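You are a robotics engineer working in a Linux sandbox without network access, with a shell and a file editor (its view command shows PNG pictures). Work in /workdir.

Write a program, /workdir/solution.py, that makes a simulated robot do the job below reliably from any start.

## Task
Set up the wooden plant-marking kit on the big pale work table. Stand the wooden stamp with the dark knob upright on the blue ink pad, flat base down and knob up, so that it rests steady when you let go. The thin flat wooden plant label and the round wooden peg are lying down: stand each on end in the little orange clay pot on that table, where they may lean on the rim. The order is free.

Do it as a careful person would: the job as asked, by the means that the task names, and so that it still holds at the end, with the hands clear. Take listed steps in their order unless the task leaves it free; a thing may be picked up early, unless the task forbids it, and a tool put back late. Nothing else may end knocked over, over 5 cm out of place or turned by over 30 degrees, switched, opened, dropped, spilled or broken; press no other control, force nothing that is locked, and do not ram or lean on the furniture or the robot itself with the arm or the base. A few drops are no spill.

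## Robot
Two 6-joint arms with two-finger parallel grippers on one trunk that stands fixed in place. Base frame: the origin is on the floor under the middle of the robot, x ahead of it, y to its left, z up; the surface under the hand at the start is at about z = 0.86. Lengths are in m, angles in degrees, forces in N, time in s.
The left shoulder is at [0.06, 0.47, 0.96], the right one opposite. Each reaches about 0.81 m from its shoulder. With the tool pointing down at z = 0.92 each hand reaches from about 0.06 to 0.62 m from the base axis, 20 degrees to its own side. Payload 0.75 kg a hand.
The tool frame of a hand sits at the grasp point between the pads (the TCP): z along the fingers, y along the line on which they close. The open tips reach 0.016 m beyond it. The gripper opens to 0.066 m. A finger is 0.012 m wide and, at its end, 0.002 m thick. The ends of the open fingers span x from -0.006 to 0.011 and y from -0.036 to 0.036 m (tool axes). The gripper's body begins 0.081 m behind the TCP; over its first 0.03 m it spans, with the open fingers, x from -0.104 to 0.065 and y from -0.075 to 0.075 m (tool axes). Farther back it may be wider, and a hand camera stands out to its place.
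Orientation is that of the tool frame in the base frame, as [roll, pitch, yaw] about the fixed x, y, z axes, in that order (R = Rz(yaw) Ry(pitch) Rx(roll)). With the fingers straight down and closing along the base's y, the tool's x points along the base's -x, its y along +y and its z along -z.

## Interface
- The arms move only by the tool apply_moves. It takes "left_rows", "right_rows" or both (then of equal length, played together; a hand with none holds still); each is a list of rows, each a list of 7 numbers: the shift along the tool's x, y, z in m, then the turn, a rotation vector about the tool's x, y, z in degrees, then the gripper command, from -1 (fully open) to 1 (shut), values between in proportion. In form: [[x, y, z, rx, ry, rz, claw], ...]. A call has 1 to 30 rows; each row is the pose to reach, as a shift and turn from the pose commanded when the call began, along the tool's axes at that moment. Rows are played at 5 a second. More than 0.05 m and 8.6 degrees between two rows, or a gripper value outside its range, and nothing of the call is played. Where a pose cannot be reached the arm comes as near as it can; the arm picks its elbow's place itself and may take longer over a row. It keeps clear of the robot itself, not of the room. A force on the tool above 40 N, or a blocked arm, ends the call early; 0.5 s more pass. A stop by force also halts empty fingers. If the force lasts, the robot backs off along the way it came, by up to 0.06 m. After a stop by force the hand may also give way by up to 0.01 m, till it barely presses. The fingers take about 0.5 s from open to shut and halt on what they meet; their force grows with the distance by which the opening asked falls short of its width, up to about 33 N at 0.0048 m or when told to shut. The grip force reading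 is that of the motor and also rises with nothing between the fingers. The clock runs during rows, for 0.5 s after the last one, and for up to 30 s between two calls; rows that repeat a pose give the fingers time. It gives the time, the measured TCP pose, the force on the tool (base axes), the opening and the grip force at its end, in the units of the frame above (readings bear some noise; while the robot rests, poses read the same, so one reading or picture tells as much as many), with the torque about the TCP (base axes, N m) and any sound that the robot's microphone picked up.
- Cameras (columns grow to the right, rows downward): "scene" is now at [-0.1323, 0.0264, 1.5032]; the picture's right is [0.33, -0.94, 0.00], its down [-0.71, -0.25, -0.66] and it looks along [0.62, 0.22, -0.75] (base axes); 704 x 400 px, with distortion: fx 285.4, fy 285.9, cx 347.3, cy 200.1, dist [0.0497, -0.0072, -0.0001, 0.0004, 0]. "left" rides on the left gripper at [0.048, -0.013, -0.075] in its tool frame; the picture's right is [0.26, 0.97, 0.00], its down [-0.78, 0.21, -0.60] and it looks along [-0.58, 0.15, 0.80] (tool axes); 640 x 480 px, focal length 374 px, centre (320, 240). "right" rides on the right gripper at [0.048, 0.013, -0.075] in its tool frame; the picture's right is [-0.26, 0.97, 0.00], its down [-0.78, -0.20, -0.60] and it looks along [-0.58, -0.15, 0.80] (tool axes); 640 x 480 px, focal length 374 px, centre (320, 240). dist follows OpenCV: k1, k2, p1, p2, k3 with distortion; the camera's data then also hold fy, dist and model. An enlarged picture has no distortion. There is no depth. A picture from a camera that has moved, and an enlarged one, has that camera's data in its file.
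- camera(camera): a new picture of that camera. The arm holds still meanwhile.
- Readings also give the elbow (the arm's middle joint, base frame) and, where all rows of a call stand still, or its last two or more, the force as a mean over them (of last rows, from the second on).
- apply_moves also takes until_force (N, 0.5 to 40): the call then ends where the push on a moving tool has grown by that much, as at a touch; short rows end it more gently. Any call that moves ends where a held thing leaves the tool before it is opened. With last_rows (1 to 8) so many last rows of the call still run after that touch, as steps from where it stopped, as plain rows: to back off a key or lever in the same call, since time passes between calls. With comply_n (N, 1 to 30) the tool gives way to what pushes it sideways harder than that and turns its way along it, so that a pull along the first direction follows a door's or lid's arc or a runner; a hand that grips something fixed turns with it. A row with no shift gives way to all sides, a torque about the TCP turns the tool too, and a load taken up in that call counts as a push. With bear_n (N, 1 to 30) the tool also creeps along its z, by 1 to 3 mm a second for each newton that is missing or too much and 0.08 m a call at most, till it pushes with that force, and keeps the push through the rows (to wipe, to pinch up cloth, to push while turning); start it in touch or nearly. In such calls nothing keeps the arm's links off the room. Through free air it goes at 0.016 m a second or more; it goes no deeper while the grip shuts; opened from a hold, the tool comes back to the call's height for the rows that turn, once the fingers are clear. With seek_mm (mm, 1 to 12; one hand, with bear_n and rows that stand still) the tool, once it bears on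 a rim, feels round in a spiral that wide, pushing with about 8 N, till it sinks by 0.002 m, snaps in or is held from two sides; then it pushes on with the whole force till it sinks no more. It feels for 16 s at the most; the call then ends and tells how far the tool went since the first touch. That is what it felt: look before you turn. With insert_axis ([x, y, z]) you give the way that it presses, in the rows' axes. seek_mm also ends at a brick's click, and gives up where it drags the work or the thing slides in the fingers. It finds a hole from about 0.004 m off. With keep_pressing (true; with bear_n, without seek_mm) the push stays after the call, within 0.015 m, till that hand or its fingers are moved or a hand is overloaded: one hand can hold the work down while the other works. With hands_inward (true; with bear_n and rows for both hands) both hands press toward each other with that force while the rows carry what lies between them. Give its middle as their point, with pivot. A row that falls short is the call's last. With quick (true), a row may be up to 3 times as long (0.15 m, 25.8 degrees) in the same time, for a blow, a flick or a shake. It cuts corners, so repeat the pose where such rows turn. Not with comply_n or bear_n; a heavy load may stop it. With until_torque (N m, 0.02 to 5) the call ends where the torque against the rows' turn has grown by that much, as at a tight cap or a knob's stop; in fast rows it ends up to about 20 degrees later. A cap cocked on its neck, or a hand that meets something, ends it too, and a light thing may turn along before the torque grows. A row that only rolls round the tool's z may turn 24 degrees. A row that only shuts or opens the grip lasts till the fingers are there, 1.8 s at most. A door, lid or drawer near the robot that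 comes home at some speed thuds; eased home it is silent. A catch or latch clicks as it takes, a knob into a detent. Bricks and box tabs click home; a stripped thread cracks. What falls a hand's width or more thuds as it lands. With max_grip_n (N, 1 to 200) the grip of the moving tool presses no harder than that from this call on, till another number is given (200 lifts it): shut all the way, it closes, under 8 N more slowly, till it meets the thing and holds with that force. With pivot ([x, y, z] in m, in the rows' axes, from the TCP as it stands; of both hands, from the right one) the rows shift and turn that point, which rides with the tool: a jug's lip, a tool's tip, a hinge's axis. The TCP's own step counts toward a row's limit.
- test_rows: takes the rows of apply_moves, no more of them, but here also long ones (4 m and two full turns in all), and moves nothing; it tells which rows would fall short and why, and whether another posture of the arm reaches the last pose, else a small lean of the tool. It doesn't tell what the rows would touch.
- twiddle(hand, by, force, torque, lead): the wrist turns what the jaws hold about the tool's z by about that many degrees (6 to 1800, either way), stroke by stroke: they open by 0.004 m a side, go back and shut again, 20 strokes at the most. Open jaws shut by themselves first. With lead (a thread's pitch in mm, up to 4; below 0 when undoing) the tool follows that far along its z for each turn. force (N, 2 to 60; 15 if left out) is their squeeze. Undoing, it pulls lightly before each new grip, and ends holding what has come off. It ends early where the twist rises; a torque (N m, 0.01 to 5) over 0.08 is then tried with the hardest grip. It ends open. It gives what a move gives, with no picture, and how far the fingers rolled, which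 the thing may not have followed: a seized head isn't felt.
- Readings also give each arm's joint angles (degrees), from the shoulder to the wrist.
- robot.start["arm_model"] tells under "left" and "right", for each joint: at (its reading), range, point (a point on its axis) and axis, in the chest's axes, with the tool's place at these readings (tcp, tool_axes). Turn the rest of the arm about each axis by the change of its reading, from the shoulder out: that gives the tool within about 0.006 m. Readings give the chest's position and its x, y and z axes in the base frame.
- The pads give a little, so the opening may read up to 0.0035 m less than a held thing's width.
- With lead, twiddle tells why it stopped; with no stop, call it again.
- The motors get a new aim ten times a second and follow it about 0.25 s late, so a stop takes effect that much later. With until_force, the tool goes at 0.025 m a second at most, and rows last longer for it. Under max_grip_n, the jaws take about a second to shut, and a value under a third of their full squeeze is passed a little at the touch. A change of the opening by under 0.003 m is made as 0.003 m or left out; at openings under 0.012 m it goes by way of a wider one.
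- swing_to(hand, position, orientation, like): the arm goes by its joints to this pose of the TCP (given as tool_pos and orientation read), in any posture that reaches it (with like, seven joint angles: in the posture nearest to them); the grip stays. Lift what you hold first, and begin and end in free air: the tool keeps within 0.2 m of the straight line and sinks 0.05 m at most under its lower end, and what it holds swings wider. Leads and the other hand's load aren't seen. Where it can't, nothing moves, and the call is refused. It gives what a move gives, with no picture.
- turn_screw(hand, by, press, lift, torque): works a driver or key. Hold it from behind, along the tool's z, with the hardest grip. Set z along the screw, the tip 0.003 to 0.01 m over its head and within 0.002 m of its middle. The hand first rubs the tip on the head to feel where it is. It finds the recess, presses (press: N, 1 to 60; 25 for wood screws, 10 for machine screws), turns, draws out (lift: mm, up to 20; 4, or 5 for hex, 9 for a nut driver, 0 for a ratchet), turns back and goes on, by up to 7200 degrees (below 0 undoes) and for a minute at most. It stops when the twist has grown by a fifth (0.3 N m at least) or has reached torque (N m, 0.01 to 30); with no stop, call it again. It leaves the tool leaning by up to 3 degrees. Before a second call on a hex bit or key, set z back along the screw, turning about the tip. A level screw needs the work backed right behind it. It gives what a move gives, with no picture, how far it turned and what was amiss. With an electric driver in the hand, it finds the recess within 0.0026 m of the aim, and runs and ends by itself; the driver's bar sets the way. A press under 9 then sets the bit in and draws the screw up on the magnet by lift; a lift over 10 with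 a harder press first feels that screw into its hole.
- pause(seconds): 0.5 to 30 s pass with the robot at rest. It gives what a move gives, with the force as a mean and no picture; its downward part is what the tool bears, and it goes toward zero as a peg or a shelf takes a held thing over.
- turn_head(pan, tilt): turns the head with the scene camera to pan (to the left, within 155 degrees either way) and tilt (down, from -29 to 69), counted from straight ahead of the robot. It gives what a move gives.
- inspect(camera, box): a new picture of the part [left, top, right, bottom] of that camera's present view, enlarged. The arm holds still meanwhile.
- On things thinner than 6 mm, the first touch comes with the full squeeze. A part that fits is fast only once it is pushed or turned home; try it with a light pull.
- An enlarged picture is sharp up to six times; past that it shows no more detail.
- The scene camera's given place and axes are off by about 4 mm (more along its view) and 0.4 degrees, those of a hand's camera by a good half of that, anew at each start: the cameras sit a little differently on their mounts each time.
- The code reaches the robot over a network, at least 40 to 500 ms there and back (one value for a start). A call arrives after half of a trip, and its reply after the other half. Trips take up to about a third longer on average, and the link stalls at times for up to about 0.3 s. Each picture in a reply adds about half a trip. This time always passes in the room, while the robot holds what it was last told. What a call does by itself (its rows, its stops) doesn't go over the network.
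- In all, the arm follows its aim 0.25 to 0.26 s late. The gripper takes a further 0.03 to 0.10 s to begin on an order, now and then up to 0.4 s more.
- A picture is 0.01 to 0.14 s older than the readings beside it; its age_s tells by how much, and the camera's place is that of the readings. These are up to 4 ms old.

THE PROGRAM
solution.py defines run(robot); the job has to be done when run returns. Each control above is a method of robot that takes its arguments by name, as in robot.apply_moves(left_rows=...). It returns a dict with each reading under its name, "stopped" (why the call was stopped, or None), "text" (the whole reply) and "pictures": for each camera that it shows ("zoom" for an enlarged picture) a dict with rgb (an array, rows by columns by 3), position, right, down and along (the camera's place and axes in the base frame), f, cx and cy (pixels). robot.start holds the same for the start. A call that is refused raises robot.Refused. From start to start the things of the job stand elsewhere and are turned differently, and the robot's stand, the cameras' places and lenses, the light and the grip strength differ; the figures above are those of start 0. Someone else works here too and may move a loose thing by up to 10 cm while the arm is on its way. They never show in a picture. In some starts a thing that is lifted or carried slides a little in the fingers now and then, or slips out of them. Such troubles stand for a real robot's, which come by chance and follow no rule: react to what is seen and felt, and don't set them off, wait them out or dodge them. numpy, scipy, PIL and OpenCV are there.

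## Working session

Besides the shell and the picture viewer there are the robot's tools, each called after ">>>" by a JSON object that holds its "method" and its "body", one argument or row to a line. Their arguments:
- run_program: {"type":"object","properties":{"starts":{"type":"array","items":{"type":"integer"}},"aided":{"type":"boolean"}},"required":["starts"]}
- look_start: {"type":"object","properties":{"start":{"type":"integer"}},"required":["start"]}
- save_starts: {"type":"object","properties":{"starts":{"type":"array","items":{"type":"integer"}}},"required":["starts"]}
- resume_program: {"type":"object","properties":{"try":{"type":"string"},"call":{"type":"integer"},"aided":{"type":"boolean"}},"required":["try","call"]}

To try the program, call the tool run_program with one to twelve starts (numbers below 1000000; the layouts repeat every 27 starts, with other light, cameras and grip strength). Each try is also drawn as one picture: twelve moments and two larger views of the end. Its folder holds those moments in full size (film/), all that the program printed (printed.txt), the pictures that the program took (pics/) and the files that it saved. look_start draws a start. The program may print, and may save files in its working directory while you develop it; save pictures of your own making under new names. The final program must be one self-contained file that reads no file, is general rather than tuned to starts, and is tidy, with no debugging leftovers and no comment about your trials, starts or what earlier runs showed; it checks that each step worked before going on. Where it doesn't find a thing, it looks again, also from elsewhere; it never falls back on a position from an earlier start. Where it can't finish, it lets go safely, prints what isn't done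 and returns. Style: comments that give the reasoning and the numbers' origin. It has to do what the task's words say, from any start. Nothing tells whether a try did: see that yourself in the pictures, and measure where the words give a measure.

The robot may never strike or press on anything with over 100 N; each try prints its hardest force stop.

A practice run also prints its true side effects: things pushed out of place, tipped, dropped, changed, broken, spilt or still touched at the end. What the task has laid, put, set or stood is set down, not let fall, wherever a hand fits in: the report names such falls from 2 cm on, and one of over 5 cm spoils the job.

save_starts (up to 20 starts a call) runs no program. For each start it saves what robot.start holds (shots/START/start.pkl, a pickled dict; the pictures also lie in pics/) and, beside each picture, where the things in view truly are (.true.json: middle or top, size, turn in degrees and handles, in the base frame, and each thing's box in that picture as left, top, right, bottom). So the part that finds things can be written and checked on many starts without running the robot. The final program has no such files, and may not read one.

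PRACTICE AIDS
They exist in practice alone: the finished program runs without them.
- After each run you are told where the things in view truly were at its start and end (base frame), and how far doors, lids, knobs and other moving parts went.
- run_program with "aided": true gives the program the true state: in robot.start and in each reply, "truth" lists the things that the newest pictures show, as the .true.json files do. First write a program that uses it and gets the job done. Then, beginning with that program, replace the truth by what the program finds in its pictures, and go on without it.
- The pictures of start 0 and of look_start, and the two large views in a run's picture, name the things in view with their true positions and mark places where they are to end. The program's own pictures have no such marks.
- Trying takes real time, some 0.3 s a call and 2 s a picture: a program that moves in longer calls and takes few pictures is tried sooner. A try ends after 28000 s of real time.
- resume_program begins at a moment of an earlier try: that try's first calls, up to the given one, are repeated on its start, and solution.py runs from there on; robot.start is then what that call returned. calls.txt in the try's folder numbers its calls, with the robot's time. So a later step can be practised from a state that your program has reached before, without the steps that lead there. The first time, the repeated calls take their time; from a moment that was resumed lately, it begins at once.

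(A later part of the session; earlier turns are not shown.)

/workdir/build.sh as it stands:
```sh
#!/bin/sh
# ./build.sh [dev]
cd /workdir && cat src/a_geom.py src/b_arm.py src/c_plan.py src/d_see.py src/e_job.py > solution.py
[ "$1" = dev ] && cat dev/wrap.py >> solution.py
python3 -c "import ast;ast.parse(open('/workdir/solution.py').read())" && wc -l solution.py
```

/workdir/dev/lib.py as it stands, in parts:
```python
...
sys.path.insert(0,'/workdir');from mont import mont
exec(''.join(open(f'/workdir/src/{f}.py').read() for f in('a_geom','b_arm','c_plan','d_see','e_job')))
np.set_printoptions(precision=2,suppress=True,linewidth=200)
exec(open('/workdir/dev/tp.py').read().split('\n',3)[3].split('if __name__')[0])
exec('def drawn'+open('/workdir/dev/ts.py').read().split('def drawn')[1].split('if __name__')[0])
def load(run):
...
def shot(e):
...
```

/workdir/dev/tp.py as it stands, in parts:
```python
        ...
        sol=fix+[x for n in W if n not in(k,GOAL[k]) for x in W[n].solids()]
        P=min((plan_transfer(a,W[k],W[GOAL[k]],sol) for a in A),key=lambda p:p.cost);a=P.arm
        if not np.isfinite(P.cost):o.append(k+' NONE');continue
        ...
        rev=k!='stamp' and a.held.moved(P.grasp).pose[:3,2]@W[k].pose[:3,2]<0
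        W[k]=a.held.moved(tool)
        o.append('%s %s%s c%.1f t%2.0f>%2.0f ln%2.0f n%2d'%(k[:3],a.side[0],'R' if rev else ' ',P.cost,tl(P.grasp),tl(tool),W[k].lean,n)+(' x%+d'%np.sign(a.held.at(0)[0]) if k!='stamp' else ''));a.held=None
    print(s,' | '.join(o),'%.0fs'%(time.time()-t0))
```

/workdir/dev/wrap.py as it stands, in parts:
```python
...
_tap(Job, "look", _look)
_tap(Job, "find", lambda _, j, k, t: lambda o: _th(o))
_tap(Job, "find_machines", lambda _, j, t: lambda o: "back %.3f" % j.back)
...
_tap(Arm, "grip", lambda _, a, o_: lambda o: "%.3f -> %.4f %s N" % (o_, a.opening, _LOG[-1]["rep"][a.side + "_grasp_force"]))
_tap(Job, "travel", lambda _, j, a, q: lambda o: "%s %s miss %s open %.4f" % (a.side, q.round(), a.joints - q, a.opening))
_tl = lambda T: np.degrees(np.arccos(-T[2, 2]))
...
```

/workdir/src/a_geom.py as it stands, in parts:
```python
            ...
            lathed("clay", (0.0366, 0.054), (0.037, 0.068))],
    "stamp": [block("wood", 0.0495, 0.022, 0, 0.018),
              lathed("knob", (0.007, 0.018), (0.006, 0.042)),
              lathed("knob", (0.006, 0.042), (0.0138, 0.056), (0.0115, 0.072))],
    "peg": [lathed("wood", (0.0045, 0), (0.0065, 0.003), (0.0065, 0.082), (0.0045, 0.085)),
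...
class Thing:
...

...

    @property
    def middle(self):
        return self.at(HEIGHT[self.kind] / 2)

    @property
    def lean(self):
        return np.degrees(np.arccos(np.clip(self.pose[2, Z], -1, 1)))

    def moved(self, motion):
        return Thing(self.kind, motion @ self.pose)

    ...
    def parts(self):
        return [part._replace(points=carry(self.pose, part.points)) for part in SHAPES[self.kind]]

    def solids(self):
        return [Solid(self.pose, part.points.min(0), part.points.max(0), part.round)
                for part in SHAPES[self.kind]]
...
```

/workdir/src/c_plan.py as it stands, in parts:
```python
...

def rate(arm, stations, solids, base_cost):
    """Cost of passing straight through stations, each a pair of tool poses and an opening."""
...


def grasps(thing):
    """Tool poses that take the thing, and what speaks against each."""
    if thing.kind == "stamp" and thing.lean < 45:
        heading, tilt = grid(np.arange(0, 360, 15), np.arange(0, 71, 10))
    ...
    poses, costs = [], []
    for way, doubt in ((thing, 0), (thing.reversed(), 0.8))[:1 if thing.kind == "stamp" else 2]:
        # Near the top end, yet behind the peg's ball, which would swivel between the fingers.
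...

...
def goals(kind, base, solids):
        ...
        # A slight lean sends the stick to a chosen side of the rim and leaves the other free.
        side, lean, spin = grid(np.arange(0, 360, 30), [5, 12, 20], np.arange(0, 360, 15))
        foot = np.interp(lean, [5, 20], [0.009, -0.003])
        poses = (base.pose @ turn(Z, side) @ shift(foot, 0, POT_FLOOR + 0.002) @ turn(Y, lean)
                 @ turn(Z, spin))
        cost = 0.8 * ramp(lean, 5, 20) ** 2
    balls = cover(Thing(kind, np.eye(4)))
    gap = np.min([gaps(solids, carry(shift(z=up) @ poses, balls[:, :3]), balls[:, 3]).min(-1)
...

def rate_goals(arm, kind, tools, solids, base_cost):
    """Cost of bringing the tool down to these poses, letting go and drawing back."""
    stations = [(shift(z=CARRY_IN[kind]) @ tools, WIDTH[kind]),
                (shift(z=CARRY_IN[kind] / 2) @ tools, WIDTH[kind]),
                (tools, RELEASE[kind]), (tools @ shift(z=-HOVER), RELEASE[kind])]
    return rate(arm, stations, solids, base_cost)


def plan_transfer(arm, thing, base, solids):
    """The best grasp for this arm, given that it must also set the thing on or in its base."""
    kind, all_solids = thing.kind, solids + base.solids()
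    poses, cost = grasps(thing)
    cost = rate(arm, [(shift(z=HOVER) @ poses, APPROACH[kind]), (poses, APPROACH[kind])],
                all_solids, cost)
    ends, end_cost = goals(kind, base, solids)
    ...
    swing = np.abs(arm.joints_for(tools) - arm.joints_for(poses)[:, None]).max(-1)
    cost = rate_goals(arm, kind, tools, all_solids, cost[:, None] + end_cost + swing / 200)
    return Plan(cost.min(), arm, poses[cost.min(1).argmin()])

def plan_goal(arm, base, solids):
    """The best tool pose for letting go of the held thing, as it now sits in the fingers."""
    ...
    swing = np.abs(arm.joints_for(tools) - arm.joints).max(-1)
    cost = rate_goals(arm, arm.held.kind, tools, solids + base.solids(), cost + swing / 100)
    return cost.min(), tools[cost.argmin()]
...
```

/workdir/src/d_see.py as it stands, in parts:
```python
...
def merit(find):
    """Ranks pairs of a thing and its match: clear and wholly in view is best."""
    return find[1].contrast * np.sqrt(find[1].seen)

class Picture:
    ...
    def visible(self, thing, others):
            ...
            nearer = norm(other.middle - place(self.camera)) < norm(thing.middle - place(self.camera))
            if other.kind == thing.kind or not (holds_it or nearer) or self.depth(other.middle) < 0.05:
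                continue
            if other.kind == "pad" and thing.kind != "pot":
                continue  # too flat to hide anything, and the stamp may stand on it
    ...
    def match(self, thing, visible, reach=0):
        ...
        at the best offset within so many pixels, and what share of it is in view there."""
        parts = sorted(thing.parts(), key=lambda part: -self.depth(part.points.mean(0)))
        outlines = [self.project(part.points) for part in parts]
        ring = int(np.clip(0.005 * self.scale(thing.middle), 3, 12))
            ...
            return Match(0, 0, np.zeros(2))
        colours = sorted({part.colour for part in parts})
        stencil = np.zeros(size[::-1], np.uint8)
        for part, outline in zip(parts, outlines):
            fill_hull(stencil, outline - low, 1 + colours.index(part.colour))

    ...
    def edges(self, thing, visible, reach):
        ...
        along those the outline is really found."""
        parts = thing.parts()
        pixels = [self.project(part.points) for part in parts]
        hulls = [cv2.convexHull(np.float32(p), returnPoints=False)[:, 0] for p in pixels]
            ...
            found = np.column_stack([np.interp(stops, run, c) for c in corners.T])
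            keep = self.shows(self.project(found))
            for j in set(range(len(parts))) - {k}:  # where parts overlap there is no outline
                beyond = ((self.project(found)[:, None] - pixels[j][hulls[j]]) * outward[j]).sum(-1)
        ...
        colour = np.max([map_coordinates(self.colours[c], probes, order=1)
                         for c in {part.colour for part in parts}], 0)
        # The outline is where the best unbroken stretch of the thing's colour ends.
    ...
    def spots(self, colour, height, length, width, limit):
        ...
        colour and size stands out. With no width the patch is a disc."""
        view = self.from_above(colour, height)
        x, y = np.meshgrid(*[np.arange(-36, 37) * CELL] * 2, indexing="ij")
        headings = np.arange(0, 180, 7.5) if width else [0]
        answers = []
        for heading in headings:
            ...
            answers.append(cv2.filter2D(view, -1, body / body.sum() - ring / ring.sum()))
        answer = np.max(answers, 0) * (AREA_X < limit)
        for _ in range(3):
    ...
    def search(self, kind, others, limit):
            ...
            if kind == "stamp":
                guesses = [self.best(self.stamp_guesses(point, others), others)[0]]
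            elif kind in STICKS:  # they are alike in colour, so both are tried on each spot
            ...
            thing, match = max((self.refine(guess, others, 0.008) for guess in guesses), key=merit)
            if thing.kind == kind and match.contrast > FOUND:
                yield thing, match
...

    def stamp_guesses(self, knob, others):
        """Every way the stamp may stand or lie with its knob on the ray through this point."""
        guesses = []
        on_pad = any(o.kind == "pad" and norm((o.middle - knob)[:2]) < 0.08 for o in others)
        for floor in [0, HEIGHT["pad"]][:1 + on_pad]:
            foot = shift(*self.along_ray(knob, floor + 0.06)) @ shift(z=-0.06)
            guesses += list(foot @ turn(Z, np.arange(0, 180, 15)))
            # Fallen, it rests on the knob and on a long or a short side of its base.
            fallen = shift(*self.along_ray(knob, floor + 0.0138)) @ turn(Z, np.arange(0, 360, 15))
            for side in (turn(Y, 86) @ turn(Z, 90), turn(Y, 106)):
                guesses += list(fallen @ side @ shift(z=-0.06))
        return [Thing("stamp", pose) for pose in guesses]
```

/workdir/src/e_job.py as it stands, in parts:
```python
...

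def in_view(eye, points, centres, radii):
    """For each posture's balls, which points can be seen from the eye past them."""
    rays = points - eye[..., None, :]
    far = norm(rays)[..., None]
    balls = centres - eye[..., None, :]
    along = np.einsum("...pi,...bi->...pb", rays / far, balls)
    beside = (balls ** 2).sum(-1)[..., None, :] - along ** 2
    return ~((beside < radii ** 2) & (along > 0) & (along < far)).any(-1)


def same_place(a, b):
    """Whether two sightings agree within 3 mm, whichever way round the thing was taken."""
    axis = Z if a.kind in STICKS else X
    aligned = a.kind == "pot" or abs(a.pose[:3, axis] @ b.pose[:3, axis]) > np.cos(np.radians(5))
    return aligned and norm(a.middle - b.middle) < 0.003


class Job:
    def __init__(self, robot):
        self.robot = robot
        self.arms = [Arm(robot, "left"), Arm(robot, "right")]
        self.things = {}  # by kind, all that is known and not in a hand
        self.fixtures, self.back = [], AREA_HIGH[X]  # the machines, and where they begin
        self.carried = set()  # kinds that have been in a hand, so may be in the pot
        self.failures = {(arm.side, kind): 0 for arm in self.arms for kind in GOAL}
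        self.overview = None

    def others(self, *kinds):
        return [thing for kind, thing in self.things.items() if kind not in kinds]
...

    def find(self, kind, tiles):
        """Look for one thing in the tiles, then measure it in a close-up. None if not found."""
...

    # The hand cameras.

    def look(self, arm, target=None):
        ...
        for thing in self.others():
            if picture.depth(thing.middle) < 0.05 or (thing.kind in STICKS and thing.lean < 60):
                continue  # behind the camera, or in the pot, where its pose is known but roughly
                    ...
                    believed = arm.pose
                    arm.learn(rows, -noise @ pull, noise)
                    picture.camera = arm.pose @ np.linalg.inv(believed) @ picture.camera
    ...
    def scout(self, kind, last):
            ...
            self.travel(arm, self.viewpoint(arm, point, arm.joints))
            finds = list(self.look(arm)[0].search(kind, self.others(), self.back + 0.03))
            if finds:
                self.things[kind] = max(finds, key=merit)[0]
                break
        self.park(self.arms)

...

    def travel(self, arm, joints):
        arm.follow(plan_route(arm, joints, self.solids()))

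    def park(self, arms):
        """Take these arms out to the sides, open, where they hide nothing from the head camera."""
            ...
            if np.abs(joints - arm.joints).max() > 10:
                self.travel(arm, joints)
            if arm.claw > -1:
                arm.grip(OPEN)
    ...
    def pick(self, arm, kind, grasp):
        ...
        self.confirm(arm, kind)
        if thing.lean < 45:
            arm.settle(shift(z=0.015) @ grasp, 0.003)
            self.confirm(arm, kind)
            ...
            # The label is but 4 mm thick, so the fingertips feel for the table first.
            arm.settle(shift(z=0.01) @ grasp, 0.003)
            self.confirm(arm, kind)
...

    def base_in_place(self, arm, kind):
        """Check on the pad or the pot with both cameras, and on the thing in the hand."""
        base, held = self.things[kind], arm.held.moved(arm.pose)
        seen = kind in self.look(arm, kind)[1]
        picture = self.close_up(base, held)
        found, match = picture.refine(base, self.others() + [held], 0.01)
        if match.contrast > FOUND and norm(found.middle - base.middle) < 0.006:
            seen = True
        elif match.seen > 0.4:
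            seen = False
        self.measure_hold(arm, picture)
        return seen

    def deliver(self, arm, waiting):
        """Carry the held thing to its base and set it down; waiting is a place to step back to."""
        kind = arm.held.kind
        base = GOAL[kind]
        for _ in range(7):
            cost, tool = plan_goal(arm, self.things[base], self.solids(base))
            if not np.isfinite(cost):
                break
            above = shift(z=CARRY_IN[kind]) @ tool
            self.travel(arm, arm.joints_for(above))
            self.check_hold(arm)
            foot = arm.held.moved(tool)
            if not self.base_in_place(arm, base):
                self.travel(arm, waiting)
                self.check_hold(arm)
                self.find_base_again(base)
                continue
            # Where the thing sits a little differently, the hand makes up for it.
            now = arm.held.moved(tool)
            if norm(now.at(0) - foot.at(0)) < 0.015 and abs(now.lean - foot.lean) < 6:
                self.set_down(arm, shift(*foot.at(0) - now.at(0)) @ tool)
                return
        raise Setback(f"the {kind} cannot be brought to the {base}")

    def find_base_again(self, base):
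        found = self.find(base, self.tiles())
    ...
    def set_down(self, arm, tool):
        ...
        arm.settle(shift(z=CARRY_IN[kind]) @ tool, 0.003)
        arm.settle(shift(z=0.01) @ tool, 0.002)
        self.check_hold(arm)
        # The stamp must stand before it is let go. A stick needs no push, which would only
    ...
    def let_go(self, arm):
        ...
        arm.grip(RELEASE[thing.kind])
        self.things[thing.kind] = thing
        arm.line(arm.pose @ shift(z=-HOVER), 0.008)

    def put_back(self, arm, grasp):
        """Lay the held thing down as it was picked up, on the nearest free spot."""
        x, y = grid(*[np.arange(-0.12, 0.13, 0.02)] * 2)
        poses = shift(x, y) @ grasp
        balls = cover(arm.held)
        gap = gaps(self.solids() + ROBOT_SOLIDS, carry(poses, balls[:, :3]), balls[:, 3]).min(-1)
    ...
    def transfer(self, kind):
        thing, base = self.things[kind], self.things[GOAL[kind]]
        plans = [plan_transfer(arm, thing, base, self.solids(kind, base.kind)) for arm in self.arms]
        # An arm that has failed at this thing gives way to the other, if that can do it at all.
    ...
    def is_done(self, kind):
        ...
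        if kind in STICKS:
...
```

```bash
cd /workdir && python3 - <<'E'
def sub(f,*pairs):
    s=open(f'src/{f}.py').read()
    for a,b in pairs:
        if isinstance(a,tuple):
            i=s.index(a[0]);j=s.index(a[1],i) if a[1] else len(s);s=s[:i]+b+s[j:]
        else:
            assert s.count(a)==1,(f,a,s.count(a));s=s.replace(a,b)
    open(f'src/{f}.py','w').write(s)
import inspect
open('dev/ed.py','w').write('''def sub(f,*pairs):
    s=open(f'/workdir/src/{f}.py').read()
    for a,b in pairs:
        if isinstance(a,tuple):
            i=s.index(a[0]);j=s.index(a[1],i) if a[1] else len(s);s=s[:i]+b+s[j:]
        else:
            assert s.count(a)==1,(f,a,s.count(a));s=s.replace(a,b)
    open(f'/workdir/src/{f}.py','w').write(s)
''')
sub('a_geom',('''              lathed("knob", (0.006, 0.042), (0.0138, 0.056), (0.0115, 0.072))],''','''              lathed("knob", (0.006, 0.042), (0.0138, 0.056), (0.0115, 0.072)),
              # A sticker on one side has the table's own colour, so it counts for nothing.
              Part(None, False, np.column_stack(grid([-0.021, 0.021], [-0.011], [0, 0.016])))],'''),
('''                for part in SHAPES[self.kind]]


class Solid''','''                for part in SHAPES[self.kind] if part.colour]


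class Solid'''))
sub('d_see',
('''        parts = sorted(thing.parts(), key=lambda part: -self.depth(part.points.mean(0)))
''','''        parts = sorted(thing.parts(), key=lambda part: norm(part.points.mean(0) - place(self.camera)))[::-1]
'''),
('''        colours = sorted({part.colour for part in parts})
''','''        colours = sorted({part.colour for part in parts} - {None})
'''),
("1 + colours.index(part.colour))","1 + (colours + [None]).index(part.colour))"),
('''        parts = thing.parts()
        pixels''','''        # The sticker matters only where it faces the camera, and has no outline of its own.
        facing = (place(self.camera) - thing.middle) @ thing.pose[:3, Y] < -0.02
        parts = [part for part in thing.parts() if part.colour or facing]
        pixels'''),
('''            keep = self.shows(self.project(found))
''','''            keep = self.shows(self.project(found)) & bool(part.colour)
'''),
("for c in {part.colour for part in parts}], 0)","for c in {part.colour for part in parts} - {None}], 0)"),
('''            if other.kind == thing.kind or not (holds_it or nearer) or self.depth(other.middle) < 0.05:
                continue
''','''            nearer |= other.kind in STICKS and other.standing  # too close to the other to tell
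            if other.kind == thing.kind or not (holds_it or nearer) or self.depth(other.middle) < 0.05:
                continue
'''),
('''        view = self.from_above(colour, height)
        x, y''','''        view = self.from_above(colour, height)
        # The floor is as yellow as the wood; whatever is much wider than the patch is dropped.
        view = cv2.morphologyEx(view, cv2.MORPH_TOPHAT, disc((width or length) / CELL + 4))
        x, y'''),
("answer = np.max(answers, 0) * (AREA_X < limit)","answer = np.max(answers, 0) * (AREA_X < limit) * (AREA_X > AREA_LOW[X] + 0.015)"),
('''                guesses = [self.best(self.stamp_guesses(point, others), others)[0]]''','''                guesses = [self.best(way, others)[0] for way in self.stamp_guesses(point, others)]'''),
('''            if thing.kind == kind and match.contrast > FOUND:''','''            if thing.kind == kind and match.contrast > FOUND and thing.middle[X] > AREA_LOW[X] + 0.015:'''),
(('    def stamp_guesses',None),'''    def stamp_guesses(self, knob, others):
        """For each way that the stamp may stand or lie, its poses with the knob seen there."""
        on_pad = any(o.kind == "pad" and norm((o.middle - knob)[:2]) < 0.08 for o in others)
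        spins = turn(Z, np.arange(0, 360, 15))
        # Fallen, it rests on the knob and on a long or a short side of its base.
        ways = [(0.06, np.eye(4)), (0.0138, turn(Y, 86) @ turn(Z, 90)),
                (0.0138, turn(Y, 86) @ turn(Z, -90)), (0.0138, turn(Y, 106))]
        for floor in [0, HEIGHT["pad"]][:1 + on_pad]:
            for height, way in ways:
                poses = shift(*self.along_ray(knob, floor + height)) @ spins @ way @ shift(z=-0.06)
                yield [Thing("stamp", pose) for pose in poses]

'''),
('''    return find[1].contrast * np.sqrt(find[1].seen)''','''    thing, match = find
    fallen = thing.kind == "stamp" and not thing.standing  # unlikely, and it fits many outlines
    return match.contrast * np.sqrt(match.seen) - 0.08 * fallen'''),
)
sub('a_geom',('''    def moved(self''','''    @property
    def standing(self):
        """On one end or the other, leaning by 50 degrees at most."""
        return abs(self.lean - 90) > 40

    def moved(self'''))
sub('c_plan',
(('def rate(arm','def grasps'),'''def in_view(eye, points, centres, radii):
    """Which points can be seen from the eye past the balls, for each of many postures."""
    rays = points - eye[..., None, :]
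    far = norm(rays)[..., None]
    balls = centres - eye[..., None, :]
    along = rays / far @ np.swapaxes(balls, -1, -2)
    beside = (balls ** 2).sum(-1)[..., None, :] - along ** 2
    return ~((beside < radii ** 2) & (along > 0) & (along < far)).any(-1)


def rate(arm, stations, solids, base_cost, watch=None):
    """Cost of passing straight through stations, each a pair of tool poses and an opening.
    watch is an eye and points that the arm should not hide from it at the first station."""
    joints = np.array([arm.joints_for(poses) for poses, _ in stations])
    cost = base_cost + strain(joints).max(0)
    cost[np.abs(np.diff(joints, axis=0)).max((0, -1), initial=0) > 45] = np.inf  # wrist flips
    # The room is tried only for the likeliest 6000, as it takes most of the time.
    worth = cost < min(np.sort(cost, None)[:6000].max() + 1e-9, 1e3)
    gap = np.min([clearance(arm, q[worth], solids, opening, at_work=True)
                  for q, (_, opening) in zip(joints, stations)], 0, initial=1)
    cost[worth] += crowding(gap)
    if watch:
        cost[worth] += 3 * (~in_view(*watch, *arm.balls(joints[0][worth], stations[0][1]))).mean(-1) ** 2
    cost[~worth] = np.inf
    return cost


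'''),
('thing.kind == "stamp" and thing.lean < 45','thing.kind == "stamp" and thing.standing'),
('''[5, 12, 20], np.arange(0, 360, 15))
        foot = np.interp(lean, [5, 20], [0.009, -0.003])''','''[8, 14, 20], np.arange(0, 360, 15))
        foot = np.interp(lean, [8, 20], [0.008, -0.003])'''),
('''        cost = 0.8 * ramp(lean, 5, 20) ** 2
''','''        cost = 0.8 * ramp(lean, 8, 20) ** 2
        if kind == "label":  # it topples over its flat side, whichever way it leans
            cost += 3 * ramp(np.abs(np.cos(np.radians(spin))), 0.85, 0.3)
'''),
('''def rate_goals(arm, kind, tools, solids, base_cost):
    """Cost of bringing the tool down to these poses, letting go and drawing back."""
''','''def rate_goals(arm, kind, tools, base, solids, eye, base_cost):
    """Cost of bringing the tool down to these poses, letting go and drawing back. Just before,
    the head camera should see the base, and over the pot the stick as well."""
    marks = SHAPES[base.kind][1].points
    marks = marks if kind == "stamp" else np.r_[marks[20::4], [(0, 0, z) for z in (0.02, 0.1, 0.13, 0.16)]]
'''),
("    return rate(arm, stations, solids, base_cost)\n","    return rate(arm, stations, solids + base.solids(), base_cost, (eye, carry(base.pose, marks)))\n"),
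("def plan_transfer(arm, thing, base, solids):","def plan_transfer(arm, thing, base, solids, eye):"),
("    kind, all_solids = thing.kind, solids + base.solids()\n","    kind = thing.kind\n"),
("                all_solids, cost)","                solids + base.solids(), cost)"),
("rate_goals(arm, kind, tools, all_solids, cost[:, None]","rate_goals(arm, kind, tools, base, solids, eye, cost[:, None]"),
("def plan_goal(arm, base, solids):","def plan_goal(arm, base, solids, eye):"),
("tools, solids + base.solids(), cost + swing / 100)","tools, base, solids, eye, cost + swing / 100)"),
("for way, doubt in ((thing, 0), (thing.reversed(), 0.8))","for way, doubt in ((thing, 0), (thing.reversed(), 1.2))"),
)
sub('e_job',
(('def in_view','def same_place'),''),
(('    def find(self, kind, tiles)','    # The hand cameras.'),'''    def search(self, kind, pictures):
        """The best find of a thing on the table in any of the pictures, or None."""
        finds = [find for picture in pictures
                 for find in picture.search(kind, self.others(kind), self.back + 0.03)]
        return max(finds, key=merit, default=None)

    def find(self, kind, tiles):
        """Look for one thing on the table, then measure it in a close-up. None if not found."""
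        find, known = self.search(kind, tiles), self.things.get(kind)
        if find is None:
            return None
        if known and kind not in self.carried and same_place(find[0], known):
            return known
        picture = self.close_up(find[0])
        thing = (self.search(kind, [picture]) or find)[0]
        return picture.right_way_round(thing, self.others()) if kind in STICKS else thing

    def find_in_pot(self, picture):
        """Find the sticks that have been carried and are not on the table, the clearest first."""
        while kinds := [kind for kind in STICKS if kind in self.carried and kind not in self.things]:
            thing, match = max((picture.search_pot(kind, self.things["pot"], self.others())
                                for kind in kinds), key=lambda find: find[1].contrast)
            if match.contrast < FOUND * 0.7:
                return
            self.things[thing.kind] = thing

    def survey(self):
        """Find all five things anew, with a hand camera where the head camera fails."""
        tiles = self.tiles()
        if not self.fixtures:
            self.find_machines(tiles)
        last = dict(self.things)
        for kind in SHAPES:
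            self.things[kind] = self.find(kind, tiles)
            if self.things[kind] is None:
                del self.things[kind]
        if "pot" in self.things and self.carried & set(STICKS) - set(self.things):
            self.find_in_pot(self.close_up(Thing("label", self.things["pot"].pose)))
        for kind in SHAPES:
            if kind not in self.things:
                self.scout(kind, last.get(kind))

'''),
("(thing.kind in STICKS and thing.lean < 60)","(thing.kind in STICKS and thing.standing)"),
('''            finds = list(self.look(arm)[0].search(kind, self.others(), self.back + 0.03))
            if finds:
                self.things[kind] = max(finds, key=merit)[0]
                break
''','''            picture = self.look(arm)[0]
            if find := self.search(kind, [picture]):
                self.things[kind] = find[0]
            elif "pot" in self.things:
                self.find_in_pot(picture)
            if kind in self.things:
                break
'''),
('''        if thing.lean < 45:
''','''        if thing.standing:
'''),
(('            arm.settle(shift(z=0.01) @ grasp, 0.003)','            arm.learn('),'''            arm.settle(shift(z=0.02) @ grasp, 0.003)
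            self.confirm(arm, kind)
            arm.settle(shift(z=0.014) @ grasp)
            arm.line(shift(z=0.008) @ grasp)
            if not arm.lower(0.024):
                raise Setback("the fingertips did not meet the table")
            too_high = place(arm.pose)[Z] - place(grasp)[Z]
            if too_high > 0.01:
                raise Setback("the fingertips met something above the table")
'''),
(('    def base_in_place','    def find_base_again'),'''    def base_in_place(self, arm, kind):
        """Check on the pad or the pot with both cameras, and on the thing in the hand.
        Returns None if the base is hidden from both."""
        base, held = self.things[kind], arm.held.moved(arm.pose)
        in_place = kind in self.look(arm, kind)[1] or None
        picture = self.close_up(base, held)
        found, match = picture.refine(base, self.others() + [held], 0.01)
        if match.contrast > FOUND:
            in_place = norm(found.middle - base.middle) < 0.006
        elif match.seen > 0.4:
            in_place = False
        self.measure_hold(arm, picture)
        return in_place

    def deliver(self, arm, waiting):
        """Carry the held thing to its base and set it down; waiting is a place to step back to."""
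        kind, base, just_found = arm.held.kind, GOAL[arm.held.kind], False
        for _ in range(6):
            cost, tool = plan_goal(arm, self.things[base], self.solids(base), place(self.overview.camera))
            if not np.isfinite(cost):
                break
            self.travel(arm, arm.joints_for(shift(z=CARRY_IN[kind]) @ tool))
            self.check_hold(arm)
            planned = arm.held.moved(tool)
            in_place = self.base_in_place(arm, base)
            if in_place or (in_place is None and just_found):
                # Where the thing sits a little differently, the hand makes up for it.
                now = arm.held.moved(tool)
                if norm(now.at(0) - planned.at(0)) < 0.015 and abs(now.lean - planned.lean) < 6:
                    return self.set_down(arm, shift(*planned.at(0) - now.at(0)) @ tool)
            else:
                self.travel(arm, waiting)
                self.check_hold(arm)
                self.find_base_again(base)
                just_found = True
        raise Setback(f"the {kind} cannot be brought to the {base}")

'''),
('''        arm.settle(shift(z=0.01) @ tool, 0.002)
''','''        arm.settle(shift(z=0.018) @ tool, 0.002)
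        arm.line(shift(z=0.01) @ tool)
'''),
('''        self.things[thing.kind] = thing
        arm.line(arm.pose @ shift(z=-HOVER), 0.008)
''','''        arm.line(arm.pose @ shift(z=-HOVER), 0.008)
        self.things[thing.kind] = thing
        if thing.kind in STICKS and thing.standing:
            # It has toppled to the rim, on a side that is not known yet: give it a wide berth.
            reach = Solid(self.things["pot"].pose, (-0.05, -0.05, 0), (0.05, 0.05, 0.125), True)
            self.park([arm], [reach])
'''),
('''    def travel(self, arm, joints):
        arm.follow(plan_route(arm, joints, self.solids()))

    def park(self, arms):''','''    def travel(self, arm, joints, more_solids=()):
        arm.follow(plan_route(arm, joints, self.solids() + list(more_solids)))

    def park(self, arms, more_solids=()):'''),
('''                self.travel(arm, joints)
''','''                self.travel(arm, joints, more_solids)
'''),
("        plans = [plan_transfer(arm, thing, base, self.solids(kind, base.kind)) for arm in self.arms]","""        solids, eye = self.solids(kind, base.kind), place(self.overview.camera)
        plans = [plan_transfer(arm, thing, base, solids, eye) for arm in self.arms]"""),
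("is_in(thing, base) and abs(np.cos(np.radians(thing.lean))) > 0.65","is_in(thing, base) and thing.standing"),
)
s=open('dev/wrap.py').read().replace('lambda _, j, a, q: lambda o: "%s %s miss','lambda _, j, a, q, *r: lambda o: "%s %s miss');open('dev/wrap.py','w').write(s)
s=open('dev/tp.py').read().replace('W[GOAL[k]],sol)','W[GOAL[k]],sol,np.array([-.12,0,1.51]))').replace("W[k]=a.held.moved(tool)","W[k]=a.held.moved(tool);ln=W[k].lean\n        if k=='peg':\n            z=W[k].pose[:3,2];h=np.degrees(np.arctan2(z[1],z[0]));W[k]=Thing(k,shift(*W[k].at(0))@turn(Z,h)@turn(Y,18))").replace("W[k].lean,n)","ln,n)");open('dev/tp.py','w').write(s)
E
./build.sh dev; cat > dev/t2.py <<'E'
exec(open('dev/lib.py').read())
L=load('007');ims=[]
def show(n,k,oth):
    P=picture(L[n]);f=sorted(P.search(k,oth,.68),key=merit)[::-1]
    print(n,k,[((t.middle*1000).round(),round(t.lean),round(float(m.contrast),2)) for t,m in f])
T=known(L[15]);o=[T['pad'],T['pot']]
for n in(7,10):show(n,'stamp',o)
for n,e in L.items():
    if n>440 and e['pics']:
        for k in STICKS:show(n,k,o)
n=max(L);P=picture(L[n]);pot=known(L[n])['pot']
t0=time.time();a=P.search_pot('label',pot,[pot]);b0=P.search_pot('peg',pot,[pot]);b=P.search_pot('peg',pot,[pot,a[0]])
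print([(round(t.lean),m) for t,m in(a,b0,b)],time.time()-t0)
mont([drawn(shot(L[n]),P,[a[0],b[0]]),cmap(P)],2,'v/a.png')
E
python3 dev/t2.py; python3 dev/tp.py 0 3 13 14 16 21 22
```

```text
1413 solution.py
7 stamp [(array([315., 240., 896.]), 0, 0.58)]
10 stamp [(array([316., 240., 896.]), 0, 0.64), (array([316., 240., 896.]), 0, 0.61)]
441 peg []
441 label [(array([674., -20., 862.]), 90, 0.52)]
442 peg [(array([419., 161., 867.]), 90, 0.72)]
442 label [(array([674., -20., 862.]), 90, 0.53)]
443 peg [(array([417., 159., 867.]), 90, 0.85), (array([446., 189., 867.]), 90, 0.85), (array([350., 123., 867.]), 90, 0.51)]
443 label []
444 peg [(array([421., 162., 867.]), 90, 0.8), (array([447., 190., 867.]), 90, 0.54)]
444 label []
445 peg [(array([207., 557., 867.]), 90, 0.56)]
445 label []
446 peg [(array([420., 161., 867.]), 90, 0.8), (array([447., 189., 867.]), 90, 0.55)]
446 label []
[(29, Match(contrast=np.float64(0.7980547845363617), seen=np.float64(0.5538679627379506), offset=array([0, 0]))), (24, Match(contrast=np.float64(0.6475737169384956), seen=np.float64(0.39205756929637525), offset=array([0, 0]))), (14, Match(contrast=np.float64(0.5807685405015945), seen=np.float64(0.4829192546583851), offset=array([0, 0])))] 0.7145354747772217
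0 sta l  c0.5 t40>40 ln 0 n20 | peg r  c1.5 t20>62 ln 8 n18 x+1 | lab r  c2.6 t20>78 ln 8 n38 x+1 2s
3 sta l  c0.2 t10>10 ln 0 n 5 | peg lR c2.0 t28>54 ln 8 n19 x+1 | lab l  c7.0 t20>62 ln 8 n28 x+1 2s
13 sta l  c0.4 t30>30 ln 0 n12 | peg r  c1.7 t28>70 ln 8 n25 x+1 | lab rR c4.3 t35>47 ln 8 n27 x+1 2s
14 sta l  c0.3 t10>10 ln 0 n13 | peg r  c1.7 t35>47 ln 8 n24 x+1 | lab r  c2.8 t28>70 ln 8 n28 x+1 2s
16 sta l  c0.2 t 0> 0 ln 0 n 6 | peg rR c2.2 t20>77 ln 8 n25 x+1 | lab r  c7.4 t28>57 ln 8 n35 x+1 2s
21 sta l  c0.2 t 0> 0 ln 0 n 6 | peg lR c3.9 t28>68 ln 8 n30 x-1 | lab l  c8.1 t35>51 ln 8 n24 x+1 2s
22 sta l  c10.9 t60>60 ln 0 n30 | peg rR c1.6 t10>72 ln 8 n21 x+1 | lab r  c2.6 t28>54 ln 8 n26 x+1 2s
```

View /workdir/v/a.png

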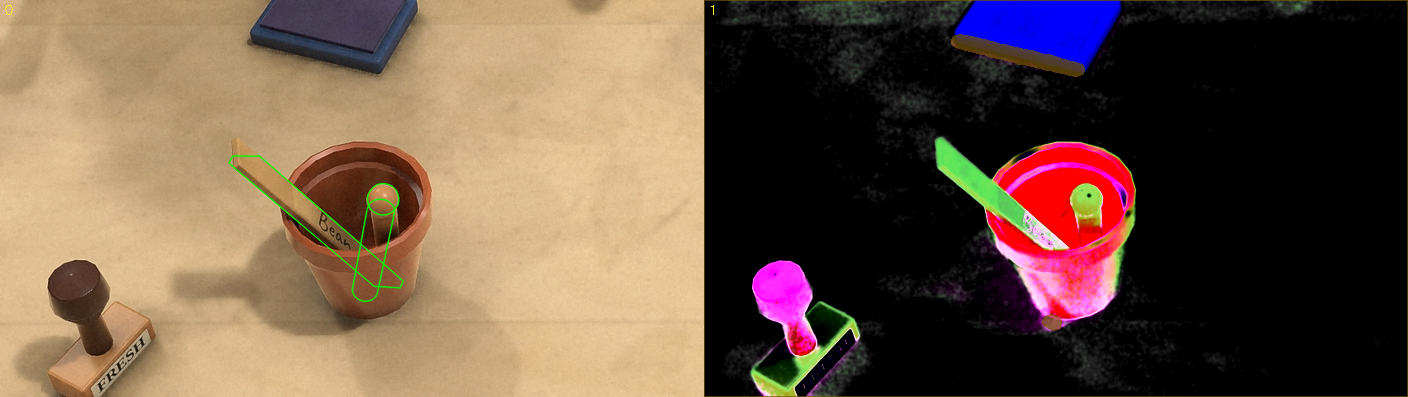

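```bash
cd /workdir && cat > dev/t3.py <<'E'
exec(open('dev/lib.py').read())
eye=np.array([-.12,0,1.51])
for s in map(int,sys.argv[1:]):
    W,fix,r=layout(s);A=[Arm(r,h) for h in('left','right')]
    for k in('peg','label'):
      for alone in([0] if k=='peg' else[1,0]):
        sol=fix+[x for n in W if n not in(k,GOAL[k]) and not(alone and n=='peg') for x in W[n].solids()]
        PP=[plan_transfer(a,W[k],W['pot'],sol,eye) for a in A];P=min(PP,key=lambda p:p.cost);a=P.arm
        a.held=in_hand(W[k],P.grasp);a.read_pose=shift(z=HOVER)@P.grasp
        c,tool=plan_goal(a,W['pot'],sol,eye);t=a.held.moved(tool);b=cover(t);q=a.joints_for(tool);g=a.joints_for(P.grasp);al=sol+W['pot'].solids()
        print(s,k,alone,np.round([p.cost for p in PP],1),'goal %.1f'%c,'thing gap %.0f'%(1000*gaps(sol,b[:,:3],b[:,3]).min()),'hand gap %.0f'%(1000*clearance(a,q,al,RELEASE[k],at_work=True)),'grasp gap %.0f'%(1000*clearance(a,g,al,APPROACH[k],at_work=True)),'strain %.1f %.1f'%(strain(g),strain(q)),g.round(),q.round())
      if k=='peg':
        z=t.pose[:3,2];W[k]=Thing(k,shift(*t.at(0))@turn(Z,np.degrees(np.arctan2(z[1],z[0])))@turn(Y,18))
E
python3 dev/t3.py 3 13 16 21
```

```text
3 peg 0 [2. 2.] goal 1.0 thing gap 78 hand gap 24 grasp gap 28 strain 0.0 0.0 [46. 44. 62. 29. 76. 82.] [ 65.  27.  85. -47.  97. 122.]
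3 label 1 [3.7 inf] goal 2.8 thing gap 117 hand gap 19 grasp gap 6 strain 0.0 0.4 [ 61.  16. 106.  -6.  50.  32.] [  23.   13.  134.  113.   71. -150.]
3 label 0 [ 7. inf] goal 3.4 thing gap 7 hand gap 16 grasp gap 1 strain 0.0 0.0 [54. 34. 78.  8. 87. 21.] [  24.   22.   95.   58.   90. -119.]
13 peg 0 [inf 1.7] goal 2.2 thing gap 59 hand gap 11 grasp gap 22 strain 0.0 0.0 [ 27.  27.  92. -18.  83. -34.] [  16.   23.  108.  107.   41. -129.]
13 label 1 [8.  1.7] goal 1.6 thing gap 57 hand gap 19 grasp gap 13 strain 0.0 0.2 [ 63.   8. 118.  -0.  55. -68.] [  19.   26.  106.  125.   49. -146.]
13 label 0 [16.   4.3] goal 3.0 thing gap 5 hand gap 24 grasp gap 25 strain 0.0 0.7 [ 25.  10. 123.  38.  63.  52.] [31. 20. 89. -5. 24.  7.]
16 peg 0 [inf 2.2] goal 1.6 thing gap 31 hand gap 20 grasp gap 61 strain 0.0 0.0 [ 47.  29.  86. -20.  73. -62.] [  25.   32.   93.  113.   42. -125.]
16 label 1 [7.1 0.9] goal 1.6 thing gap 29 hand gap 28 grasp gap 36 strain 0.0 0.0 [  74.   46.   55.  -18.   69. -116.] [  26.   28.   98.  116.   41. -132.]
16 label 0 [11.7  7.4] goal 7.3 thing gap 3 hand gap 6 grasp gap 17 strain 0.0 0.7 [  77.   44.   63.  -28.   62. -108.] [ 32.  30.  79.  45.  23. -47.]
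21 peg 0 [3.9 inf] goal 2.1 thing gap 14 hand gap 21 grasp gap 48 strain 0.0 0.2 [ 61.  47.  56.   7.  50. -14.] [  40.   28.   94. -100.   31.  -58.]
21 label 1 [1.6 inf] goal 2.4 thing gap 19 hand gap 29 grasp gap 42 strain 0.0 0.0 [ 55.  46.  59. -27.  84. -71.] [ 45.  29.  90. -94.  38. 109.]
21 label 0 [8.1 inf] goal 8.1 thing gap 2 hand gap 7 grasp gap 25 strain 0.0 0.5 [ 57.  48.  57. -34.  87. -69.] [ 29.  29.  78.  28.  26. -44.]
```

```bash
cd /workdir && python3 - <<'E'
exec(open('dev/ed.py').read())
sub('a_geom',('block("wood", 0.0495','block("varnish", 0.0495'))
sub('d_see',('''            "pale":''','''            "varnish": ramp(red - blue, 0.06, 0.18) * ramp(red, 0.42, 0.28) * ramp(light, -1.3, -0.9),
            "pale":'''),
('''            if thing.kind == kind and match.contrast > FOUND and thing''','''            # Any wooden edge looks somewhat like a stick, so a stick has to be clearer.
            least = 0.6 if kind in STICKS else FOUND
            if thing.kind == kind and match.contrast > least and thing'''))
sub('e_job',
(('    def search(self, kind, pictures)','    def find_in_pot'),'''    def search(self, kind, pictures, least_seen=0):
        """The best find of a thing on the table in any of the pictures, or None."""
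        finds = [find for picture in pictures
                 for find in picture.search(kind, self.others(kind), self.back + 0.01)]
        return max((find for find in finds if find[1].seen >= least_seen), key=merit, default=None)

    def find(self, kind, tiles, least_seen=0):
        """Look for one thing on the table, then measure it in a close-up. None if not found."""
        find, known = self.search(kind, tiles, least_seen), self.things.get(kind)
        if find is None:
            return None
        if known and kind not in self.carried and same_place(find[0], known):
            return known
        picture = self.close_up(find[0])
        thing = (self.search(kind, [picture], least_seen) or find)[0]
        return picture.right_way_round(thing, self.others()) if kind in STICKS else thing

'''),
(('        last = dict(self.things)\n','    # The hand cameras.'),'''        last = dict(self.things)
        for kind in SHAPES:
            # A stick that pokes out of the pot looks like one lying half hidden behind it,
            # so at first only those count that lie wholly in view.
            self.things[kind] = self.find(kind, tiles, 0.85 * (kind in STICKS))
            if self.things[kind] is None:
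                del self.things[kind]
        if "pot" in self.things and self.carried & set(STICKS) - set(self.things):
            self.find_in_pot(self.close_up(Thing("label", self.things["pot"].pose)))
        for kind in SHAPES:
            if kind not in self.things and (thing := self.find(kind, tiles)):
                self.things[kind] = thing
            elif kind not in self.things:
                self.scout(kind, last.get(kind))

'''),
('''            if find := self.search(kind, [picture]):
                self.things[kind] = find[0]
            elif "pot" in self.things:
                self.find_in_pot(picture)
''','''            if "pot" in self.things:
                self.find_in_pot(picture)
            if kind not in self.things and (find := self.search(kind, [picture])):
                self.things[kind] = find[0]
'''))
s=open('dev/wrap.py').read().replace('lambda _, j, k, t: lambda o: _th(o)','lambda _, j, k, *t: lambda o: _th(o)');open('dev/wrap.py','w').write(s)
E
./build.sh dev
```

```text
1420 solution.py
```

>>> {"method": "run_program", "body": {
  "starts": [0,1,2,3],
  "aided": true
}}

```text
start 0: the program ran to its end; ended at 511 s after 277 calls; force stops 0; side effects: none; picture: runs/008_start0/film.png
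truly, at the start (base frame, m): rubber stamp middle [0.306, 0.234, 0.896], turned -30.0 degrees; ink pad middle [0.546, 0.146, 0.867], turned -108.0 degrees; dolly peg middle [0.368, -0.087, 0.867], turned 133.0 degrees; seedling pot middle [0.358, 0.096, 0.894], turned 80.0 degrees; plant label middle [0.258, -0.02, 0.862], turned -145.0 degrees; coffee mill crank middle [0.619, -0.04, 1.051], turned to 0.0 degrees (shut 0.0, open 360.0); grain mill crank middle [0.597, 0.357, 0.965], turned to 0.0 degrees (shut 0.0, open 360.0)
truly, at the end (base frame, m): rubber stamp middle [0.529, 0.143, 0.911], turned 55.0 degrees; ink pad middle [0.546, 0.146, 0.867], turned -108.0 degrees; dolly peg middle [0.358, 0.101, 0.915], turned -154.0 degrees; seedling pot middle [0.358, 0.096, 0.894], turned 80.0 degrees; plant label middle [0.364, 0.071, 0.921], turned 13.0 degrees; nutcracker ram middle [0.65, -0.62, 1.05], slid to 0.0 (shut 0.0, open 0.06); citrus press ram middle [0.65, -0.4, 1.122], slid to 0.0 (shut 0.0, open 0.075)
truly, parts that move: coffee mill crank turns from 0 (shut) to 360 (open) degrees: 0 at the start, 0 to 0 on the way, 0 at the end; grain mill crank turns from 0 (shut) to 360 (open) degrees: 0 at the start, 0 to 0 on the way, 0 at the end; citrus press ram slides from 0 (shut) to 75 (open) mm: 0 at the start, 0 to 0 on the way, 0 at the end; nutcracker ram slides from 0 (shut) to 60 (open) mm: 0 at the start, 0 to 0 on the way, 0 at the end; citrus press lever turns from 0 (shut) to 110 (open) degrees: 0 at the start, 0 to 0 on the way, 0 at the end; nutcracker lever turns from 0 (shut) to 110 (open) degrees: 0 at the start, 0 to 0 on the way, 0 at the end
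55 Trying again: the stamp is not where it was.
100 Trying again: the stamp is not where it was.
108 Trying again: the stamp is not where it was.
199 Trying again: the stamp is not where it was.
208 Trying again: the stamp is not where it was.
solution.py:652: RuntimeWarning: invalid value encountered in sqrt
  return match.contrast * np.sqrt(match.seen) - 0.08 * fallen
217 Trying again: the stamp is not where it was.
226 Trying again: the stamp is not where it was.
235 Trying again: the stamp is not where it was.
244 Trying again: the stamp is not where it was.
253 Trying again: the stamp is not where it was.
262 Trying again: the stamp is not where it was.
271 Trying again: the stamp is not where it was.
277 Not done: the stamp is not seen standing at the pad.

start 1: the program ran to its end; ended at 721 s after 525 calls; force stops 0; side effects: none; picture: runs/008_start1/film.png
truly, at the start (base frame, m): rubber stamp middle [0.285, 0.08, 0.896], turned -3.0 degrees; ink pad middle [0.518, 0.078, 0.867], turned 34.0 degrees; dolly peg middle [0.246, -0.28, 0.867], turned 84.0 degrees; seedling pot middle [0.343, -0.055, 0.894], turned 147.0 degrees; plant label middle [0.25, -0.019, 0.862], turned 173.0 degrees; coffee mill crank middle [0.619, -0.04, 1.051], turned to 0.0 degrees (shut 0.0, open 360.0); citrus press ram middle [0.65, -0.4, 1.122], slid to 0.0 (shut 0.0, open 0.075)
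truly, at the end (base frame, m): rubber stamp middle [0.506, 0.081, 0.911], turned 61.0 degrees; ink pad middle [0.518, 0.078, 0.867], turned 35.0 degrees; dolly peg middle [0.338, -0.037, 0.916], turned 95.0 degrees; seedling pot middle [0.343, -0.055, 0.894], turned 147.0 degrees; plant label middle [0.349, -0.077, 0.92], turned 16.0 degrees; nutcracker ram middle [0.65, -0.62, 1.05], slid to 0.0 (shut 0.0, open 0.06); citrus press ram middle [0.65, -0.4, 1.122], slid to 0.0 (shut 0.0, open 0.075); grain mill crank middle [0.597, 0.357, 0.965], turned to 0.0 degrees (shut 0.0, open 360.0)
truly, parts that move: coffee mill crank turns from 0 (shut) to 360 (open) degrees: 0 at the start, 0 to 0 on the way, 0 at the end; citrus press ram slides from 0 (shut) to 75 (open) mm: 0 at the start, 0 to 0 on the way, 0 at the end; grain mill crank turns from 0 (shut) to 360 (open) degrees: 0 at the start, 0 to 0 on the way, 0 at the end; nutcracker ram slides from 0 (shut) to 60 (open) mm: 0 at the start, 0 to 0 on the way, 0 at the end; citrus press lever turns from 0 (shut) to 110 (open) degrees: 0 at the start, 0 to 0 on the way, 0 at the end; nutcracker lever turns from 0 (shut) to 110 (open) degrees: 0 at the start, 0 to 0 on the way, 0 at the end
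14 Trying again: the stamp is not where it was.
95 Trying again: the stamp is not where it was.
439 Trying again: the stamp is not where it was.
525 Not done: the stamp is not seen standing at the pad.

start 2: the program ran to its end; ended at 371 s after 224 calls; force stops 0; side effects: none; picture: runs/008_start2/film.png
truly, at the start (base frame, m): rubber stamp middle [0.371, 0.433, 0.896], turned 23.0 degrees; ink pad middle [0.435, 0.327, 0.867], turned -162.0 degrees; dolly peg middle [0.287, 0.056, 0.867], turned 128.0 degrees; seedling pot middle [0.479, 0.159, 0.894], turned 8.0 degrees; plant label middle [0.25, 0.229, 0.862], turned 130.0 degrees; citrus press ram middle [0.65, -0.35, 1.122], slid to 0.0 (shut 0.0, open 0.075); nutcracker ram middle [0.65, -0.57, 1.05], slid to 0.0 (shut 0.0, open 0.06); grain mill crank middle [0.597, 0.407, 0.965], turned to 0.0 degrees (shut 0.0, open 360.0); nutcracker lever middle [0.715, -0.606, 1.182], turned to 0.0 degrees (shut 0.0, open 110.0); citrus press lever middle [0.716, -0.386, 1.294], turned to 0.0 degrees (shut 0.0, open 110.0); drinking glass middle [0.65, -0.35, 0.91], turned -71.0 degrees
truly, at the end (base frame, m): rubber stamp middle [0.436, 0.329, 0.911], turned 21.0 degrees; ink pad middle [0.435, 0.327, 0.867], turned -162.0 degrees; dolly peg middle [0.472, 0.143, 0.912], turned 25.0 degrees; seedling pot middle [0.479, 0.159, 0.894], turned 8.0 degrees; plant label middle [0.466, 0.178, 0.919], turned 31.0 degrees; grain mill crank middle [0.597, 0.407, 0.965], turned to 0.0 degrees (shut 0.0, open 360.0); nutcracker ram middle [0.65, -0.57, 1.05], slid to 0.0 (shut 0.0, open 0.06)
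truly, parts that move: citrus press ram slides from 0 (shut) to 75 (open) mm: 0 at the start, 0 to 0 on the way, 0 at the end; nutcracker ram slides from 0 (shut) to 60 (open) mm: 0 at the start, 0 to 0 on the way, 0 at the end; grain mill crank turns from 0 (shut) to 360 (open) degrees: 0 at the start, 0 to 0 on the way, 0 at the end; nutcracker lever turns from 0 (shut) to 110 (open) degrees: 0 at the start, 0 to 0 on the way, 0 at the end; citrus press lever turns from 0 (shut) to 110 (open) degrees: 0 at the start, 0 to 0 on the way, 0 at the end; coffee mill crank turns from 0 (shut) to 360 (open) degrees: 0 at the start, 0 to 0 on the way, 0 at the end
45 Trying again: the stamp is not where it was.
52 Trying again: the stamp is not where it was.
59 Trying again: the stamp is not where it was.
146 Trying again: the stamp is not where it was.
154 Trying again: the stamp is not where it was.
162 Trying again: the stamp is not where it was.
170 Trying again: the stamp is not where it was.
178 Trying again: the stamp is not where it was.
186 Trying again: the stamp is not where it was.
194 Trying again: the stamp is not where it was.
202 Trying again: the stamp is not where it was.
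210 Trying again: the stamp is not where it was.
218 Trying again: the stamp is not where it was.
224 Not done: the stamp is not seen standing at the pad.

start 3: the program ran to its end; ended at 533 s after 272 calls; force stops 0; side effects: none; picture: runs/008_start3/film.png
truly, at the start (base frame, m): rubber stamp middle [0.401, 0.294, 0.896], turned -23.0 degrees; ink pad middle [0.512, 0.231, 0.867], turned 166.0 degrees; dolly peg middle [0.335, -0.014, 0.867], turned -136.0 degrees; seedling pot middle [0.346, 0.169, 0.894], turned -84.0 degrees; plant label middle [0.245, 0.132, 0.862], turned -122.0 degrees; grain mill crank middle [0.597, 0.357, 0.965], turned to 0.0 degrees (shut 0.0, open 360.0); citrus press ram middle [0.65, -0.4, 1.122], slid to 0.0 (shut 0.0, open 0.075); nutcracker ram middle [0.65, -0.62, 1.05], slid to 0.0 (shut 0.0, open 0.06); drinking glass middle [0.65, -0.4, 0.91], turned -71.0 degrees
truly, at the end (base frame, m): rubber stamp middle [0.514, 0.231, 0.911], turned -12.0 degrees; ink pad middle [0.512, 0.231, 0.867], turned 166.0 degrees; dolly peg middle [0.357, 0.184, 0.914], turned -125.0 degrees; seedling pot middle [0.346, 0.169, 0.894], turned -84.0 degrees; plant label middle [0.339, 0.145, 0.92], turned -18.0 degrees; nutcracker ram middle [0.65, -0.62, 1.05], slid to 0.0 (shut 0.0, open 0.06); citrus press ram middle [0.65, -0.4, 1.122], slid to 0.0 (shut 0.0, open 0.075)
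truly, parts that move: grain mill crank turns from 0 (shut) to 360 (open) degrees: 0 at the start, 0 to 0 on the way, 0 at the end; citrus press ram slides from 0 (shut) to 75 (open) mm: 0 at the start, 0 to 0 on the way, 0 at the end; nutcracker ram slides from 0 (shut) to 60 (open) mm: 0 at the start, 0 to 0 on the way, 0 at the end; coffee mill crank turns from 0 (shut) to 360 (open) degrees: 0 at the start, 0 to 0 on the way, 0 at the end
46 Trying again: the stamp is not where it was.
55 Trying again: the stamp is not where it was.
64 Trying again: the stamp is not where it was.
160 Trying again: the stamp is not where it was.
170 Trying again: the stamp is not where it was.
180 Trying again: the stamp is not where it was.
190 Trying again: the stamp is not where it was.
203 Trying again: the stamp is not where it was.
213 Trying again: the stamp is not where it was.
226 Trying again: the stamp is not where it was.
239 Trying again: the stamp is not where it was.
252 Trying again: the stamp is not where it was.
265 Trying again: the stamp is not where it was.
272 Not done: the stamp is not seen standing at the pad.
```

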